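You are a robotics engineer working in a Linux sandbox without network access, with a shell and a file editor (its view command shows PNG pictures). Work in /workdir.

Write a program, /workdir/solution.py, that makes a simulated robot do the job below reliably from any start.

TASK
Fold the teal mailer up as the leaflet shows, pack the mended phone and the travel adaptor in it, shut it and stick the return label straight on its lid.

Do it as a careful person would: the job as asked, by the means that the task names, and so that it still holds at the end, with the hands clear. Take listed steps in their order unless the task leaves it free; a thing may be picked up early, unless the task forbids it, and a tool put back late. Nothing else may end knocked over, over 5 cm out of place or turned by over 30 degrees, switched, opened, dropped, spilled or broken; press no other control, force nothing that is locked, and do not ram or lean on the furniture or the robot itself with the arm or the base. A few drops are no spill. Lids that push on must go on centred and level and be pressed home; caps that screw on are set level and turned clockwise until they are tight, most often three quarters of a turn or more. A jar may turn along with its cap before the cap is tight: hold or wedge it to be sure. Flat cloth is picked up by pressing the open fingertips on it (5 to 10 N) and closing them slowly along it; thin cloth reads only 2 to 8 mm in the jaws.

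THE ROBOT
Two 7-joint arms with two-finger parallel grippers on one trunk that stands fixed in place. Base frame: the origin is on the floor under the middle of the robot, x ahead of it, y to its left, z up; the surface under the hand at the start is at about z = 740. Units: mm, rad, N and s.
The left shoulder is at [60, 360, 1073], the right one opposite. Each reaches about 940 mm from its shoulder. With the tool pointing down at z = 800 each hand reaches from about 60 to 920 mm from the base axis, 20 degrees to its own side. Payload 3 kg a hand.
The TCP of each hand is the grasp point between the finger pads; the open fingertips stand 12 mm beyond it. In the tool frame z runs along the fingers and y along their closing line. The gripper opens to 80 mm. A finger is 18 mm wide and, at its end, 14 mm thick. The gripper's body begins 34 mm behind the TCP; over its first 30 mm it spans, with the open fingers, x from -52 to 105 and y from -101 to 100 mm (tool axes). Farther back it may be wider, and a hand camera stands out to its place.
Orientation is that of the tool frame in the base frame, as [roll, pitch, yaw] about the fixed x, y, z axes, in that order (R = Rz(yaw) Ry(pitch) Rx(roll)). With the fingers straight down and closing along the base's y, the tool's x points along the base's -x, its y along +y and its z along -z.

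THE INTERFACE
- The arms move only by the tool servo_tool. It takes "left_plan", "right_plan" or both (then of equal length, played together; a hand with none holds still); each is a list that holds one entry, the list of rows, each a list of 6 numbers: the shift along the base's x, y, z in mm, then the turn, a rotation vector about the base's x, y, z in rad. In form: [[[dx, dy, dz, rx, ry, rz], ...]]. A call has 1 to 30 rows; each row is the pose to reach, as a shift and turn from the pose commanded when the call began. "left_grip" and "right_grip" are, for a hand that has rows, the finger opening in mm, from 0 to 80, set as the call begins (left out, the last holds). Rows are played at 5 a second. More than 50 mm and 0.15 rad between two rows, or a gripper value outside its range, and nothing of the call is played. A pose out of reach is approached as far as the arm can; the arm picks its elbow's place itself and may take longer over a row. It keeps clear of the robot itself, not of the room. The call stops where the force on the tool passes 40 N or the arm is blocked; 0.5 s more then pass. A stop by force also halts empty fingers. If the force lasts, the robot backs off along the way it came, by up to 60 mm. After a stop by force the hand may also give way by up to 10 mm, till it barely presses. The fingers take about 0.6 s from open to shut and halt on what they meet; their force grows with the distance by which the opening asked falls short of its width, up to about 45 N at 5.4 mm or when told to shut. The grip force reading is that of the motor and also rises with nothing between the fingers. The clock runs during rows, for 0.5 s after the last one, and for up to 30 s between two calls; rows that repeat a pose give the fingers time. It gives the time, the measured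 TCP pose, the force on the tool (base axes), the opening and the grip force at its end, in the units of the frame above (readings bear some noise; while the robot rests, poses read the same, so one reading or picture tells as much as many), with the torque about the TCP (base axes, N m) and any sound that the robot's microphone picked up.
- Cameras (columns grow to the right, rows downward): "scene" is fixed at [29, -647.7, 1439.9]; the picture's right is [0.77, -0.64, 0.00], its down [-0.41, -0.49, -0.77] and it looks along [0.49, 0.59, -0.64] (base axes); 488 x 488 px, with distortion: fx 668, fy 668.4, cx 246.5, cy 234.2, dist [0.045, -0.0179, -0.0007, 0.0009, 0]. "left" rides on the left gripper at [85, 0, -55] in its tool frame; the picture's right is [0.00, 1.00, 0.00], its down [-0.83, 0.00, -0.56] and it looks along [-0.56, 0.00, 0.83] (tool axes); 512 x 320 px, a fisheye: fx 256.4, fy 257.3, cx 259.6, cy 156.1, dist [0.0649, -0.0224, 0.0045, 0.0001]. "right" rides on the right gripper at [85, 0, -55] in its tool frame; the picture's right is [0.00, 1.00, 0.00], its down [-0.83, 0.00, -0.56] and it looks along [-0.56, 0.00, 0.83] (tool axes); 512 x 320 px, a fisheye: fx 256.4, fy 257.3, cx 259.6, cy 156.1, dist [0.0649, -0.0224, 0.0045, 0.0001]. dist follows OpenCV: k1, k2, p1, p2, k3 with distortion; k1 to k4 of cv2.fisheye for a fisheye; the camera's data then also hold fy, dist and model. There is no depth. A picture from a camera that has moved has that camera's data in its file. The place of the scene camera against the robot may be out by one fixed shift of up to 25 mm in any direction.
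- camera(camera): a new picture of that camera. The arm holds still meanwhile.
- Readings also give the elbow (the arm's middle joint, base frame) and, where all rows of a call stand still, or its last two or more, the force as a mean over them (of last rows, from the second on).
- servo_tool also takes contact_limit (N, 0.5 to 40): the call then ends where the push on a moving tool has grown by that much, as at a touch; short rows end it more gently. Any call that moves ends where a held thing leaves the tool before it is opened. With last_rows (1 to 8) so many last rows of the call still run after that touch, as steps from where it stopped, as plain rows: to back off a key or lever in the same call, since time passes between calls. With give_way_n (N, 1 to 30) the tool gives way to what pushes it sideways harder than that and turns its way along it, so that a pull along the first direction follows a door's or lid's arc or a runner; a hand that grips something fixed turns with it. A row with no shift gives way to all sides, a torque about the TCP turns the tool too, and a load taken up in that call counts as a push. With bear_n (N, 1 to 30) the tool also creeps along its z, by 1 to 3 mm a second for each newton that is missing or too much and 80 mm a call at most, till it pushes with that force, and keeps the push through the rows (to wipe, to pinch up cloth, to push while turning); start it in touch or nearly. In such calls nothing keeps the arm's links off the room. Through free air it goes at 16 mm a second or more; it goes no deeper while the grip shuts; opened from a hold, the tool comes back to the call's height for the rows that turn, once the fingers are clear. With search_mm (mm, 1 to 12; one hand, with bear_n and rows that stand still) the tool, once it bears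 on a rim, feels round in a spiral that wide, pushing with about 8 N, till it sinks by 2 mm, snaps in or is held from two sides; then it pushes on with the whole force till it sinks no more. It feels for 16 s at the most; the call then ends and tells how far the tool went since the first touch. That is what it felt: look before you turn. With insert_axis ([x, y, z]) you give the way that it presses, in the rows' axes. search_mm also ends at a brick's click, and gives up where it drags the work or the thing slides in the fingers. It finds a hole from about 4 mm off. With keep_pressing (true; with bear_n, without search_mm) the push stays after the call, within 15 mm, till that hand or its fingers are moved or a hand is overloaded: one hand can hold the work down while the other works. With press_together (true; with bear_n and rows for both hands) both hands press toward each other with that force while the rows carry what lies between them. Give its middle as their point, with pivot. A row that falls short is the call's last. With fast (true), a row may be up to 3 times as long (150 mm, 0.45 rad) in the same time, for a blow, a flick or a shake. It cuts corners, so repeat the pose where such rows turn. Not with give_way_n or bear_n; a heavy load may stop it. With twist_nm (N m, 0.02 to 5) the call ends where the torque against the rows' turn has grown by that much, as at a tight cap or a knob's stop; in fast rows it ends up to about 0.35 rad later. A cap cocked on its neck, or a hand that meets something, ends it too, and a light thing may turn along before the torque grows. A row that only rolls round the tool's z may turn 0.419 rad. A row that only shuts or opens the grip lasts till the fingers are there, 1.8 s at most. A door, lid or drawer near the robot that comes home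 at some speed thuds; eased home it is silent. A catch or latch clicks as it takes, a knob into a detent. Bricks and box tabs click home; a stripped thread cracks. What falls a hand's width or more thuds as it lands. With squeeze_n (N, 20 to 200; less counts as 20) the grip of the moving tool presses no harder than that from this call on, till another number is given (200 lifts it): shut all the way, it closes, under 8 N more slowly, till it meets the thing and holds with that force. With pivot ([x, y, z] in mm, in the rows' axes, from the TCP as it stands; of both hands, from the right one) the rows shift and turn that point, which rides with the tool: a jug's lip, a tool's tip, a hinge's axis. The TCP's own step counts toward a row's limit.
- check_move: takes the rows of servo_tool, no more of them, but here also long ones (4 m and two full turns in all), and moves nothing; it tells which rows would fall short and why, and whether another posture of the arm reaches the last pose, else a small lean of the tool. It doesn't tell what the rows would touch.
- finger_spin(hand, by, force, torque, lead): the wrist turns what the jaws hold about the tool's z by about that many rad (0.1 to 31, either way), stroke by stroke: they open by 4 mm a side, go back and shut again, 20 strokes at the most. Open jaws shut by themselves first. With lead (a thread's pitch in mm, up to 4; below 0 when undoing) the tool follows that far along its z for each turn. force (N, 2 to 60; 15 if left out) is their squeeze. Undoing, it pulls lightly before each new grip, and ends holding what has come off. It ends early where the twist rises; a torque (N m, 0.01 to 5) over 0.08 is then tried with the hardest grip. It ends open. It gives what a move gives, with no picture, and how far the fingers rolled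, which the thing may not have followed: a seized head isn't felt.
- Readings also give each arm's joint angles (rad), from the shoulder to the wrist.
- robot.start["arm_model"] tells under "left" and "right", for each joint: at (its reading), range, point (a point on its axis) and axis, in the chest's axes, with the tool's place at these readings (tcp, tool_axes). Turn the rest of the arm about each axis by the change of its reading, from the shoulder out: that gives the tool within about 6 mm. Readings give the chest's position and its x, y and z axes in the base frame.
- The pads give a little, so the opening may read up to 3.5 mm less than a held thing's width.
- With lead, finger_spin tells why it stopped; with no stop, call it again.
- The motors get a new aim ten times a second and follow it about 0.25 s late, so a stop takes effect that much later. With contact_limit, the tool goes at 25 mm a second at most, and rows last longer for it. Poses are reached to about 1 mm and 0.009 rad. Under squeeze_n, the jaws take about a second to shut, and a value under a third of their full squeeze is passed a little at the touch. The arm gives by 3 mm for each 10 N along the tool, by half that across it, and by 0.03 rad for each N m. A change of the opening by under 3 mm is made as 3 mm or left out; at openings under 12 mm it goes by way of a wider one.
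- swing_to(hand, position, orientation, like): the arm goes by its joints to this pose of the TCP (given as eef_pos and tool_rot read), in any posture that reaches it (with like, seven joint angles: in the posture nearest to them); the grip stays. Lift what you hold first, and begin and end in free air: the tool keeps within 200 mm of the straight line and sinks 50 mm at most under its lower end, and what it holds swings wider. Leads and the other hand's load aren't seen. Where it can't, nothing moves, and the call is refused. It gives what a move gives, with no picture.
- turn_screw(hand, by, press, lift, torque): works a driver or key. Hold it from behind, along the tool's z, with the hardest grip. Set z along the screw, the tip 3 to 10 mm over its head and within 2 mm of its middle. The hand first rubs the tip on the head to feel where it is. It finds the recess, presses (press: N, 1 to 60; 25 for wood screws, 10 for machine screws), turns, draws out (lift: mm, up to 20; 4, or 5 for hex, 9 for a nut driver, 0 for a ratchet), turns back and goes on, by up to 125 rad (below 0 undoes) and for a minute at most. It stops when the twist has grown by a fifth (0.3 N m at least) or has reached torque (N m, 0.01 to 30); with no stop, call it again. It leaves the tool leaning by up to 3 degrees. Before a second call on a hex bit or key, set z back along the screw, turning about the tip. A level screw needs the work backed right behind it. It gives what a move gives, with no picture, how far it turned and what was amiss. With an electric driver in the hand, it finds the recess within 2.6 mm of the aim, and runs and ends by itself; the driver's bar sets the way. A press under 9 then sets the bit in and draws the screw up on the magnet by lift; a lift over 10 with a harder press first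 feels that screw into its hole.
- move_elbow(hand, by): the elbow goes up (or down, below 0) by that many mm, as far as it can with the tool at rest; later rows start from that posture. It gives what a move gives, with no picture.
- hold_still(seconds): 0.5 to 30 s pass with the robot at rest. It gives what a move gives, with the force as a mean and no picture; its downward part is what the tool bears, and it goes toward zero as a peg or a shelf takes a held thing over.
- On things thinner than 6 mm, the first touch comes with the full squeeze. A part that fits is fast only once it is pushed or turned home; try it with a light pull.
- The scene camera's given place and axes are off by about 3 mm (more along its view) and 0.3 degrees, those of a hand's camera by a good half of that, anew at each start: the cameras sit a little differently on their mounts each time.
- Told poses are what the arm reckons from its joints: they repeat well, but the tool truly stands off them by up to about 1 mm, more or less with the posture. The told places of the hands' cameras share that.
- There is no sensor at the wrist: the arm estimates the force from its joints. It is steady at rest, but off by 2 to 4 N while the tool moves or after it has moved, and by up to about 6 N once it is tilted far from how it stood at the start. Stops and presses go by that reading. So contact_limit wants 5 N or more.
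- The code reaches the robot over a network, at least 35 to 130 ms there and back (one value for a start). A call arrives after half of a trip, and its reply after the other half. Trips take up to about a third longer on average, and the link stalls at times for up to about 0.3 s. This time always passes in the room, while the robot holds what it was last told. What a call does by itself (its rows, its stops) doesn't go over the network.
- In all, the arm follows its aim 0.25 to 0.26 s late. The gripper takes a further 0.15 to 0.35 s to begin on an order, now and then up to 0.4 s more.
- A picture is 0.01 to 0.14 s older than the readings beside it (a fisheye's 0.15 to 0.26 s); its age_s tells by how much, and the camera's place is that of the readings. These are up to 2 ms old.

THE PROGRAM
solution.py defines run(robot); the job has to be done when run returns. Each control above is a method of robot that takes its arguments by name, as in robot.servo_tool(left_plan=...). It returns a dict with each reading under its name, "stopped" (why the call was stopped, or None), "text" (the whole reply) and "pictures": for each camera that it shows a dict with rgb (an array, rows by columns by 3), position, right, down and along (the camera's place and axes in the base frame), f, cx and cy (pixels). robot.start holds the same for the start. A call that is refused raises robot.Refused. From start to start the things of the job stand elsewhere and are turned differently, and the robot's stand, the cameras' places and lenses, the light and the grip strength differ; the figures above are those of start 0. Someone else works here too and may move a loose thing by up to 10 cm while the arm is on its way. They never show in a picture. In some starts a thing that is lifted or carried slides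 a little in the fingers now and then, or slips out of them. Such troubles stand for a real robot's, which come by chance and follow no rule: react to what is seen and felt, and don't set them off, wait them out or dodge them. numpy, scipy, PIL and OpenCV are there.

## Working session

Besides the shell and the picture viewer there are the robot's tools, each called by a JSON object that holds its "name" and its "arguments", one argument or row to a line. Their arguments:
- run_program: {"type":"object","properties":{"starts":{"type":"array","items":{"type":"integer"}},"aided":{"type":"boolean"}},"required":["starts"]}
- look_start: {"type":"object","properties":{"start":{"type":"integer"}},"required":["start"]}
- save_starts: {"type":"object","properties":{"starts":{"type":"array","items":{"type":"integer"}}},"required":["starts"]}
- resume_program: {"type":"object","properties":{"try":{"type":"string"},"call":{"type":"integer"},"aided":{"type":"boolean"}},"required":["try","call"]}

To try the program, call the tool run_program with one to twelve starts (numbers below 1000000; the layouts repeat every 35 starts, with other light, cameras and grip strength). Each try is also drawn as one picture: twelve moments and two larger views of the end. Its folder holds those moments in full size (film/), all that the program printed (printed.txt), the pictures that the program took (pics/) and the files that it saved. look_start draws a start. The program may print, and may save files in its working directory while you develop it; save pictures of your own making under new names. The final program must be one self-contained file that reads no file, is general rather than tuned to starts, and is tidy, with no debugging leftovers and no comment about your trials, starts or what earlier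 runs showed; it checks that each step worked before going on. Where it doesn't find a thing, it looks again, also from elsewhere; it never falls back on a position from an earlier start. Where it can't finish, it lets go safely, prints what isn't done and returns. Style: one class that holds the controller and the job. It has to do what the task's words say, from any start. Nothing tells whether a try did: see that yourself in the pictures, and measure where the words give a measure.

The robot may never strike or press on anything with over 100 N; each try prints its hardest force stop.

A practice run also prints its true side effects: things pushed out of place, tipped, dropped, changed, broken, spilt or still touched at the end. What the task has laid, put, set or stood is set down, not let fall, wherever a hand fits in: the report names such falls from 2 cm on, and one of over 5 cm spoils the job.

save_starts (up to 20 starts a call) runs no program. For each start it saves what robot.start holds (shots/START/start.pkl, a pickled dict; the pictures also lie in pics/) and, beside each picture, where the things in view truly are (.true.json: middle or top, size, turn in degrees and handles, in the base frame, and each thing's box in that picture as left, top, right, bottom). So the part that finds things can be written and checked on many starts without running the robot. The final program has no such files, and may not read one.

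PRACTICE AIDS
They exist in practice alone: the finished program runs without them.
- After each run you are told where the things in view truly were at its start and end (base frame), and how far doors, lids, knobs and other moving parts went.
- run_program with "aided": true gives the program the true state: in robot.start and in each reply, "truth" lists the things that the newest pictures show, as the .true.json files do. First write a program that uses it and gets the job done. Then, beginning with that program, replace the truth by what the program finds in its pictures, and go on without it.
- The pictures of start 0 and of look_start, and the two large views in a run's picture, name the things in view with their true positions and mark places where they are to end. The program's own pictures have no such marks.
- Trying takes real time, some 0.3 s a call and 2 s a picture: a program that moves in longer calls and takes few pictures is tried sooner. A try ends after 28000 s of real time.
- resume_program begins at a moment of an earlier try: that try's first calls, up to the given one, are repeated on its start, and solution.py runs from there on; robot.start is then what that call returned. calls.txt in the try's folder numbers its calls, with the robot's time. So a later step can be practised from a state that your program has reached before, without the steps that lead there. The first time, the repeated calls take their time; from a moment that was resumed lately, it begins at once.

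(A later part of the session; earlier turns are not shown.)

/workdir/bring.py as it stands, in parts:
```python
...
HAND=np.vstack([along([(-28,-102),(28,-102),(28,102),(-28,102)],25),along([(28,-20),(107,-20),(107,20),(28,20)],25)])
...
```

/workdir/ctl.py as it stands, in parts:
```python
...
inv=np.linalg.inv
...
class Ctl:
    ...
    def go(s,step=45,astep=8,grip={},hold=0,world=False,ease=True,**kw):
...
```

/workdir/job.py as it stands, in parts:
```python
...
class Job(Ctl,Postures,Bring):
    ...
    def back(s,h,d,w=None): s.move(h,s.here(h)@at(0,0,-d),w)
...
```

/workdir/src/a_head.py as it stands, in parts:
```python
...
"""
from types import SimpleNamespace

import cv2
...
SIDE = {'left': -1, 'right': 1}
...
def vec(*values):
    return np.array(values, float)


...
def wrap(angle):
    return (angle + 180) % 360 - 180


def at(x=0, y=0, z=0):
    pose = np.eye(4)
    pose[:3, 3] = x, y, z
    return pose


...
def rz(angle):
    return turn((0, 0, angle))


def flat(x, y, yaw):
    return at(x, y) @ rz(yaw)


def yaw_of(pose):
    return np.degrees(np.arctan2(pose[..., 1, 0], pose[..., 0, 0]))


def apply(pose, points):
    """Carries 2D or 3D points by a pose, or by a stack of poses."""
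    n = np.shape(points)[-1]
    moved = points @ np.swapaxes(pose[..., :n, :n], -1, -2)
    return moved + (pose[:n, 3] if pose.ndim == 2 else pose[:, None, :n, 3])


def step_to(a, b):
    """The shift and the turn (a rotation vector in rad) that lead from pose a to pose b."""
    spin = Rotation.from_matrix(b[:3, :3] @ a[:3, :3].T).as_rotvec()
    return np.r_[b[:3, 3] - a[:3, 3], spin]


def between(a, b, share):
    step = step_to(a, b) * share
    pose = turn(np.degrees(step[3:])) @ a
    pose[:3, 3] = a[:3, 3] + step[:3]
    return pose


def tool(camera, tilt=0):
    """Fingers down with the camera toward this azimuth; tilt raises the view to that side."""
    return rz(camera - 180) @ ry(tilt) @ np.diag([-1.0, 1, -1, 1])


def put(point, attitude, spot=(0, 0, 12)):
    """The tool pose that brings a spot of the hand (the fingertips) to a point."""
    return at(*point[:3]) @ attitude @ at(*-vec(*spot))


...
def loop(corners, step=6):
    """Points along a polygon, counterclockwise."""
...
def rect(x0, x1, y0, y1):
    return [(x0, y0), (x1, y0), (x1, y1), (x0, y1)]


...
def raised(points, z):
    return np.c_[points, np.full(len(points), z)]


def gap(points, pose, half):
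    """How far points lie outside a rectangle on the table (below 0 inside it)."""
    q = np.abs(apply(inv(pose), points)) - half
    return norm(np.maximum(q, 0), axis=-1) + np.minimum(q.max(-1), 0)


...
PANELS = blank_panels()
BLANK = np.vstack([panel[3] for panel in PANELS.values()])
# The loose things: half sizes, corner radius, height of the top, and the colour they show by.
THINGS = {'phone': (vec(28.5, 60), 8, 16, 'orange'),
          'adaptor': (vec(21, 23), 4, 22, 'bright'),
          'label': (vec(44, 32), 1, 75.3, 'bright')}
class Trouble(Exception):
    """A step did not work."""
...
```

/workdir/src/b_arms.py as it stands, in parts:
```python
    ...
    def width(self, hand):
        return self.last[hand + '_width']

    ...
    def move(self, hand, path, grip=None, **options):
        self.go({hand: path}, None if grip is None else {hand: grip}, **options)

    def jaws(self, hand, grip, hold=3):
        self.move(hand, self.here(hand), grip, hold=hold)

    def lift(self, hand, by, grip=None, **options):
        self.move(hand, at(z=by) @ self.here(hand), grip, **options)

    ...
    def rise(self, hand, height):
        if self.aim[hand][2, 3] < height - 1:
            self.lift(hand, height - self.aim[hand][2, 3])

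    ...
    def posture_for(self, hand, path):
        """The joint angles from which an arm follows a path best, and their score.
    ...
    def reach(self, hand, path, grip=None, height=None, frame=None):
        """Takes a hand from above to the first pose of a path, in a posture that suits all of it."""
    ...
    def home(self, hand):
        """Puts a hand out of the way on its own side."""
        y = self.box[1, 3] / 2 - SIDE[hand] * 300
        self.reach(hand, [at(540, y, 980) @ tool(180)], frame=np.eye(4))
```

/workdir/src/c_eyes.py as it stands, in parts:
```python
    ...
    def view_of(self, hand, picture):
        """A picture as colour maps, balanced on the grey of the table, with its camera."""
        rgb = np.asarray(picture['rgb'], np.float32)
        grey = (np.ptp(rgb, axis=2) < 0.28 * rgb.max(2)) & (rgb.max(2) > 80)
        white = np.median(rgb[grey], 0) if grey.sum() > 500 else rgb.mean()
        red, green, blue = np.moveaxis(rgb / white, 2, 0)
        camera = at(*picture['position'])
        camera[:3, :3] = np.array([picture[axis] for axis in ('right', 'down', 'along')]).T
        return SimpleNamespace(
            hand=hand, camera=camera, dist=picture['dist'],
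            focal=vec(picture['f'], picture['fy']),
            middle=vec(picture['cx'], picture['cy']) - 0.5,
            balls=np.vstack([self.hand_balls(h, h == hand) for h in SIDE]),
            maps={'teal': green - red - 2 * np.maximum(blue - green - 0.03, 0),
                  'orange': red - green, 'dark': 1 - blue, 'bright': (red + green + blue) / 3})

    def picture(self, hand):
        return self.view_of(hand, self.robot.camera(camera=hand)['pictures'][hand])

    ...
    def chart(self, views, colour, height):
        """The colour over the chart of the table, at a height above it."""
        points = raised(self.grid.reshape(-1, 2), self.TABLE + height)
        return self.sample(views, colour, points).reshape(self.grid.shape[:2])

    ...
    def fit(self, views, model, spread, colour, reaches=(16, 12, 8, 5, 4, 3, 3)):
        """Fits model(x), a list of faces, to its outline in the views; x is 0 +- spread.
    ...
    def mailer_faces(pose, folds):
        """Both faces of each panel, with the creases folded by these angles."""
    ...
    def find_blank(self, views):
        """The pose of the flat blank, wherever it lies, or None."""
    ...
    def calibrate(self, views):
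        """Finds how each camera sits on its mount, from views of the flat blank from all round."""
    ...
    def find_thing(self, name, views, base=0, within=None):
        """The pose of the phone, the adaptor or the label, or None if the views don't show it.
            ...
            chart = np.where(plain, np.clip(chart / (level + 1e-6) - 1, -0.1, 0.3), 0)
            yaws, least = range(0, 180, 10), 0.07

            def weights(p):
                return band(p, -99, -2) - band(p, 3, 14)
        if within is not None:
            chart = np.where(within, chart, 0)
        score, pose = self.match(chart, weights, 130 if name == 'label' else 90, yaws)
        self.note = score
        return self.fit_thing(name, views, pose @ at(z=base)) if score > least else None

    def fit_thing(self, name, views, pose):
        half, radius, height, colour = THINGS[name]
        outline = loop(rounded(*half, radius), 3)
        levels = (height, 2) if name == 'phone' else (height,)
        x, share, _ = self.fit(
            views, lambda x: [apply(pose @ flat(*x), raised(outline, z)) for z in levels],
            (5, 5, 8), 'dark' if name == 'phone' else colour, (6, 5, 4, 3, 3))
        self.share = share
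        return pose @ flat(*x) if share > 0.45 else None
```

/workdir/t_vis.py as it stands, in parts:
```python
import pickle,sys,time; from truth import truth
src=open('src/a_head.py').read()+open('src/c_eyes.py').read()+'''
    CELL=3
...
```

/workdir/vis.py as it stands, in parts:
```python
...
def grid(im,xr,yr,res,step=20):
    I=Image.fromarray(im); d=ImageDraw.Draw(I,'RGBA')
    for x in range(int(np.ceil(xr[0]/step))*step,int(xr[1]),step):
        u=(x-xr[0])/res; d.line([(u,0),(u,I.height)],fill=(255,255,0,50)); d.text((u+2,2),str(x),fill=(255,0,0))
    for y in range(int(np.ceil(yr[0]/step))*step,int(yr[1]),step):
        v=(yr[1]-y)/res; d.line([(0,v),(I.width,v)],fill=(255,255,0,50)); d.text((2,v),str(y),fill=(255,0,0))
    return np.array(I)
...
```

```bash
cd /workdir && python3 - <<'E'
s=open('src/c_eyes.py').read()
s=s.replace("""        camera = at(*picture['position'])
""","""        bright = (red + green + blue) / 3
        slope = np.hypot(*np.gradient(np.log(cv2.GaussianBlur(bright, (0, 0), 1.2) + 0.05)))
        camera = at(*picture['position'])
""").replace("""'dark': 1 - blue, 'bright': (red + green + blue) / 3})""","""'dark': 1 - blue, 'bright': bright,
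                  'busy': cv2.dilate(slope, np.ones((5, 5), np.uint8))})""")
s=s.replace("        self.note = score\n","").replace("        self.share = share\n","")
s+='''    def measure(self, views, doubts=None):
        """Corrects the mailer's pose and folds by the views; tells whether they agree with it."""
        names = list(PANELS)[1:]
        guess = vec(*(self.folds.get(name, 0) for name in names))
        spread = [5, 5, 2] + [(doubts or {}).get(name, 3) for name in names]
        x, share, _ = self.fit(
            views, lambda x: self.mailer_faces(self.box @ flat(*x[:3]),
                                               dict(zip(names, guess + x[3:]))), spread, 'teal')
        if share > 0.5:
            self.box, self.folds = self.box @ flat(*x[:3]), dict(zip(names, guess + x[3:]))
        return share > 0.5

'''
open('src/c_eyes.py','w').write(s)
E
cat > src/d_scene.py <<'E'
    # ---------------------------------------------------------------- the table

    def look_down(self, places, tilt=22, height=1110):
        """Pictures from high above; places gives x, y and the camera's azimuth for each hand."""
        for hand in places:
            self.rise(hand, 950)
        self.go({hand: at(x, y, height) @ tool(azimuth, tilt)
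                 for hand, (x, y, azimuth) in places.items()},
                dict.fromkeys(places, 80), frame=np.eye(4))
        return [self.picture(hand) for hand in places]

    def overview(self, x=500, y=20):
        return self.look_down({hand: (x, y - side * 220, 180) for hand, side in SIDE.items()})

    def locate_blank(self):
        """Looks for the flat blank from above it, then from other places."""
        x, y, _ = apply(self.box, vec(0, 42, 0))
        for place in ((np.clip(x - 40, 440, 620), np.clip(y, -60, 160)), (500, 20), (600, 60)):
            pose = self.find_blank(self.overview(*place))
            if pose is not None:
                self.box = pose
                return
        raise Trouble('the blank is not to be seen')

    def survey(self):
        """Finds everything on the table and tunes the cameras."""
        self.box = at(540, 20, self.TABLE)
        self.locate_blank()
        x, y, _ = apply(self.box, vec(0, 42, 0))
        x, views = np.clip(x, 480, 620), []
        for places in ({'left': (x, y + 50, 100), 'right': (600, min(y - 400, -300), 260)},
                       {'left': (x - 40, y + 20, 180), 'right': (470, min(y - 400, -300), 180)},
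                       {'left': (x, y - 20, 250), 'right': (470, min(y - 450, -350), 180)},
                       {'left': (470, max(y + 450, 400), 180), 'right': (x, y + 20, 110)},
                       {'left': (600, max(y + 400, 400), 100), 'right': (x, y - 50, 260)}):
            views += self.look_down(places, 20, 1080)
        self.calibrate(views)
        views += self.overview()
        self.map_table(views)

    def map_table(self, views):
        """Finds the table's ends, the loose things, and how much room there is toward the back."""
        x, y = self.grid[:, 0, 0], self.grid[0, :, 1]
        plain = np.nan_to_num(self.chart(views, 'bright', 0) + 2 * self.chart(views, 'orange', 0))

        def step_in(values, places, low, high):
            change = np.convolve(values, (1, 1, 0, -1, -1), 'same')
            peak = np.argmax(change * (places > low) * (places < high))
            weights = np.maximum(change[peak - 2:peak + 3], 0) ** 2
            return np.average(places[peak - 2:peak + 3], weights=weights + 1e-9)

        self.edge = step_in(np.percentile(plain[:, np.abs(y) < 420], 60, axis=1), x, 260, 560)
        self.end = step_in(-np.median(plain[np.abs(x - self.edge - 220) < 200], 0), y, 380, 740)
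        self.top = (self.grid[..., 0] > self.edge + 6) & (self.grid[..., 1] < self.end - 6)
        self.room = np.where(self.grid[..., 0] < 900, 99.0, 0)
        for name in ('label', 'phone', 'adaptor'):
            self.things[name] = self.seek(name, views)
        known = self.distance_from(self.occupied(list(self.things), blank=True)) < 24
        busy = np.fmin.reduce([self.chart([view], 'busy', 0) for view in views])
        blocked = ~(busy < 0.012) & ~known & (y < self.end - 24) & (x > self.edge + 300)[:, None]
        blocked = cv2.morphologyEx(blocked.astype(np.uint8), cv2.MORPH_OPEN,
                                   np.ones((1, 6), np.uint8))
        blocked = np.maximum.accumulate(blocked) > 0
        self.room = self.distance_from(blocked) - self.distance_from(~blocked)

    def footprint(self, name):
        """The pose and half sizes of the rectangle that a thing takes; the label's is its feeder's."""
        if name == 'label':
            return self.things[name] @ at(y=39), vec(60, 72)
        return self.things[name], THINGS[name][0]

    def occupied(self, names, blank=False):
        mask = np.zeros(self.grid.shape[:2], np.uint8)
        for face in self.mailer_faces(self.box, self.folds) if blank else ():
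            cells = (face[:, :2] - self.grid[0, 0]) / self.CELL
            cv2.fillPoly(mask, [cells[:, ::-1].round().astype(np.int32)], 1)
        for name in names:
            mask |= gap(self.grid, *self.footprint(name)) < 0
        return mask > 0

    def distance_from(self, mask):
        return cv2.distanceTransform((~mask).astype(np.uint8), cv2.DIST_L2, 5) * self.CELL

    def clearance(self, points, names):
        """How far points are from the named things and from what stands at the back."""
        cells = np.moveaxis((points - self.grid[0, 0]) / self.CELL, -1, 0)
        return np.min([map_coordinates(self.room, cells, order=1, mode='nearest')]
                      + [gap(points, *self.footprint(name)) for name in names], 0)

    def spot(self, name, views):
        """Where a loose thing lies on the table in these views, or None."""
        within = self.room > 0
        if name != 'label':
            others = [other for other in self.things if other != name]
            within &= self.top & (self.distance_from(self.occupied(others)) > 3)
        pose = self.find_thing(name, views, within=within)
        if pose is None or name == 'label':
            return pose
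        return pose if gap(pose[:2, 3], self.box, vec(80, 50)) > 0 or not self.folds else None

    def seek(self, name, views):
        """Finds a loose thing in the views, or else in new ones from other places."""
        hand = 'right' if name == 'label' else 'left'
        for x, y in ((560, 300), (680, 250), (460, 420), (680, 450), (560, 100), (None, None)):
            pose = self.spot(name, views)
            if pose is not None:
                return pose
            if x is not None:
                self.reach(hand, [at(x, -SIDE[hand] * y, 1060) @ tool(180, 20)], 80, frame=np.eye(4))
                views = [self.picture(hand)]
        raise Trouble(f'the {name} is not to be seen')

    # ---------------------------------------------------------------- the phone and the adaptor

    def best_grip(self, name, grips, onward):
        """Of grips (in a thing's frame), the one with the most room for fingers, hand and arm."""
        others = [other for other in ('phone', 'adaptor') if other != name and other in self.things]
        half = self.width_of(name) / 2

        def worth(grip):
            pose = self.things[name] @ grip
            fingers = apply(pose, raised(loop(rect(-10, 10, -half - 26, half + 26)), 0))[:, :2]
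            body = apply(pose, raised(loop(HAND), -34))[:, :2]
            return (min(self.clearance(fingers, others).min(), 10) / 10
                    + min(self.clearance(body, ['label']).min(), 0) / 100
                    + self.posture_for('left', [pose @ at(z=-150), pose] + onward(grip))[1])

        return max(grips, key=worth)

    @staticmethod
    def width_of(name):
        return 2 * THINGS[name][0][0] + 2

    def pick(self, name, grips, onward):
        """Takes a thing with the left hand and lifts it; gives the grip in the thing's frame.

        onward(grip) is the way that the hand is to go with it.
        """
        hand, world = 'left', np.eye(4)
        for _ in range(6):
            grip = self.best_grip(name, grips, onward)
            pose = self.things[name] @ grip
            self.reach(hand, [at(z=110) @ pose, pose, at(z=80) @ pose] + onward(grip), 80,
                       frame=world)
            for above in (110, 32):
                self.move(hand, at(z=above) @ self.things[name] @ grip, frame=world)
                views = [self.picture(hand)]
                seen = self.fit_thing(name, views, self.things[name])
                if seen is None:
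                    self.things[name] = self.seek(name, views)
                    break
                self.things[name] = seen
            else:
                pose = self.things[name] @ grip
                self.move(hand, pose, min(self.width_of(name) + 22, 80), step=6, frame=world,
                          contact_limit=12)
                if not self.last['stopped']:
                    self.jaws(hand, 0)
                    self.lift(hand, 12, step=6)
                    if abs(self.width(hand) - self.width_of(name) + 2) < 6:
                        return grip
                    self.lift(hand, -12, step=6, contact_limit=8)
                self.jaws(hand, 80)
                self.lift(hand, 130)
                self.things[name] = self.seek(name, [self.picture(hand)])
        raise Trouble(f'the {name} could not be gripped')

    def carry_thing(self, name, grips, onward):
        """Picks a thing up and takes it along its way, anew if it slips out."""
        for _ in range(4):
            grip = self.pick(name, grips, onward)
            way = onward(grip)
            try:
                self.move('left', [at(z=30) @ self.aim['left']] + way[:-1], step=30,
                          frame=np.eye(4), load=True)
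                self.move('left', way[-1], step=7, frame=np.eye(4), load=True)
            except Trouble:
                if self.width('left') > 10:
                    raise
            if self.width('left') > 10:
                self.jaws('left', self.width_of(name) + 6, 4)
                self.lift('left', 90)
                return
            self.rise('left', 950)
            self.things[name] = self.seek(name, [self.picture('left')])
        raise Trouble(f'the {name} keeps slipping out')

    def lay_out(self):
        """Chooses where to fold: clear of the feeder, for work from the left and from the right."""
        pose, half = self.footprint('label')
        feeder = apply(pose, loop(rect(-half[0], half[0], -half[1], half[1])))
        self.left_line = max(80, feeder[:, 1].max() + 255)
        self.right_line = max(140, self.left_line, *(feeder[feeder[:, 0] < 640, 1] + 390))
        self.turn_spot = vec(self.edge + 170, max(self.left_line, 100))

    def work_area(self):
        """The distance of each place on the table from what the folding sweeps."""
        x, y = np.moveaxis(self.grid, -1, 0)
        folding = (x < 630) & (y < max(self.right_line + 235, self.left_line + 345))
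        turning = norm(self.grid - self.turn_spot, axis=-1) < 250
        return self.distance_from(folding | turning | (y < self.right_line + 140))

    def park(self, name):
        """Moves a thing out of the way of the folding, if it lies in it."""
        half, work = THINGS[name][0], self.work_area()
        if work[self.occupied([name])].min() > 12:
            return
        others = [other for other in self.things if other != name]
        x, y = np.moveaxis(self.grid, -1, 0)
        rooms = ((work, 20), (self.distance_from(~self.top), 30), (self.room, 70),
                 (self.distance_from(self.occupied([], blank=True)), 25),
                 (self.distance_from(self.occupied(others)), 45))
        ease = np.min([distance - wanted for distance, wanted in rooms], 0)
        ease = np.minimum(ease, 800 - np.hypot(x - 60, y - 360)).astype(np.float32)
        choices = []
        for yaw, size in ((0, half), (90, half[::-1])):
            least = cv2.erode(ease, np.ones((2 * size / self.CELL + 1).astype(int), np.uint8))
            score = np.minimum(least, 10) + (x + y) / 100
            choices.append((score.max(), flat(*self.grid.reshape(-1, 2)[score.argmax()], yaw)))
        goal = at(z=self.TABLE) @ max(choices, key=lambda choice: choice[0])[1]

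        def onward(grip):
            end = min((goal @ rz(a) @ grip for a in (0, 180)), key=lambda end: (
                abs(yaw_of(end) % 360 - 150)
                + abs(yaw_of(end) % 360 - yaw_of(self.things[name] @ grip) % 360) / 2))
            middle = between(self.things[name] @ grip, end, 0.5)
            return [at(z=42) @ middle, at(z=42) @ end, at(z=8) @ end, at(z=0.5) @ end]

        grips = [put((0, along, 5), tool(azimuth)) for azimuth in (90, 270)
                 for along in ((0, -35, 35) if name == 'phone' else (0,))]
        if name == 'adaptor':
            grips += [put((0, 0, 5), tool(azimuth)) for azimuth in (0, 180)]
        self.carry_thing(name, grips, onward)
        self.things[name] = self.seek(name, [self.picture('left')])

    # ---------------------------------------------------------------- bringing the blank

    @staticmethod
    def nook(x, y, camera, slack, z=0):
        """Shut fingertips standing in an inner corner of the blank's outline."""
        hx, hy = (8.8, 13) if camera % 180 == 0 else (13, 8.8)
        return put((x + np.sign(x) * (hx + slack), y + np.sign(y) * (hy + slack), z), tool(camera))

    def nooks_for(self, poses):
        """Two opposite inner corners by which the hands can slide the blank through the poses."""
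        gaps = self.clearance(apply(poses, BLANK[::3]), self.things).min(1)
        if gaps.min() < min(10, gaps[0] - 1):
            return None
        best, widest = None, 130
        for side, (x, y) in product((1, -1), ((-132, 53), (-78, 206))):
            corners = sorted([(side * 132, -53), (side * x, y)],
                             key=lambda corner: -apply(poses[4], vec(*corner))[1])
            plan, tips = {}, []
            for hand, corner in zip(SIDE, corners):
                for camera in sorted((0, 90, 180, 270), key=lambda camera: abs(wrap(
                        yaw_of(poses[4]) + camera - 180 - 10 * SIDE[hand])))[:2]:
                    path = poses @ self.nook(*corner, camera, 6)
                    places = path[:, :2, 3]
                    stretch = norm(places - (60, -360 * SIDE[hand]), axis=1)
                    if (np.abs(wrap(yaw_of(path) - 180 - 20 * SIDE[hand])).max() < 100
                            and 340 < stretch.min() and stretch.max() < 790
                            and places[:, 0].min() > self.edge + 3
                            and self.clearance(places, self.things).min() > 26
                            and self.clearance(apply(path, loop(HAND, 25)), ['label']).min() > -15
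                            and gap(apply(path, loop(HAND, 25)), *self.footprint('label')).min() > 10):
                        plan[hand] = (*corner, camera)
                        tips.append(places)
                        break
            if len(plan) == 2 and (tips[0] - tips[1])[:, 1].min() > widest:
                best, widest = plan, (tips[0] - tips[1])[:, 1].min()
        return best

    def next_stroke(self, goal):
        """The first of the fewest strokes that slide the blank to the goal: nooks and poses."""
        middle = at(y=42)
        start, goal = self.box @ middle, goal @ middle
        target = (*goal[:2, 3], 0)
        places = [target[:2]] + [tuple(self.turn_spot + shift)
                                 for shift in product((-35, 0, 35, 70), (-50, 0, 50))]
        queue, done = [], set()

        def branch(state, strokes, first):
            for place, rest in product(places + [state[:2]], range(-165, 181, 15)):
                if abs(wrap(rest - state[2])) <= 95 and (*place, rest) != state:
                    away = 0 if (*place, rest) == target else 0.6 + abs(rest) / 60 + (
                        norm(place - self.turn_spot) / 400)
                    heappush(queue, (strokes + away, len(done), strokes, state, (*place, rest), first))

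        firsts = []
        branch((*start[:2, 3], wrap(yaw_of(start) - yaw_of(goal))), 1, -1)
        for _ in range(6000):
            if not queue:
                break
            _, _, strokes, a, b, first = heappop(queue)
            if b in done:
                continue
            ends = np.linspace(a, (*b[:2], a[2] + wrap(b[2] - a[2])), 9)
            poses = np.array([at(z=self.TABLE) @ flat(x, y, rest + yaw_of(goal)) @ inv(middle)
                              for x, y, rest in ends])
            plan = self.nooks_for(poses)
            if plan:
                if first < 0:
                    first = len(firsts)
                    firsts.append((plan, poses))
                if b == target:
                    return firsts[first]
                done.add(b)
                branch(b, strokes + 1, first)
        raise Trouble('there is no room to bring the blank round')

    def slide(self, plan, poses):
        """Slides the blank through the poses between fingertips that stand in two nooks."""
        def tips(slack, z):
            return {hand: self.nook(*corner, slack, z + low[hand]) for hand, corner in plan.items()}

        low = dict.fromkeys(SIDE, 0)
        self.go(tips(7, 120), dict.fromkeys(SIDE, 0))
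        self.go(tips(7, 8))
        if not self.measure([self.picture(hand) for hand in SIDE]):
            return
        self.go(tips(7, -0.7), step=2.5)
        low = {hand: self.pose(hand)[2, 3] - self.TABLE - 12 for hand in SIDE}
        self.go(tips(7, 1))
        self.go(tips(1, 1), step=4)
        self.go({hand: poses @ tip for hand, tip in tips(1, 1).items()}, step=20, turn_step=6,
                frame=np.eye(4))
        self.box = poses[-1]
        self.go({hand: [tips(5, 2)[hand], tips(5, 120)[hand]] for hand in SIDE})

    def bring_blank(self):
        """Slides the blank round till its front wall reaches over the table's edge."""
        goal = at(self.edge + 79, self.left_line, self.TABLE) @ rz(-90)
        self.home('left')
        for _ in range(9):
            self.locate_blank()
            miss = np.abs(step_to(self.box, goal))
            if miss[0] < 4 and miss[1] < 12 and np.degrees(miss[5]) < 2:
                return
            self.slide(*self.next_stroke(goal))
            self.folds = {}
        raise Trouble('the blank does not come to the edge')

E
python3 - <<'E'
s=open('/workdir/src/a_head.py').read()
s=s.replace("from types import SimpleNamespace\n","from heapq import heappop, heappush\nfrom itertools import product\nfrom types import SimpleNamespace\n")
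s=s.replace("# The loose things:","# The outline of a hand and its camera, seen along the fingers.\nHAND = [(-28, -102), (28, -102), (28, -20), (107, -20), (107, 20), (28, 20), (28, 102), (-28, 102)]\n# The loose things:")
open('/workdir/src/a_head.py','w').write(s)
E
```

```text
(no output)
```

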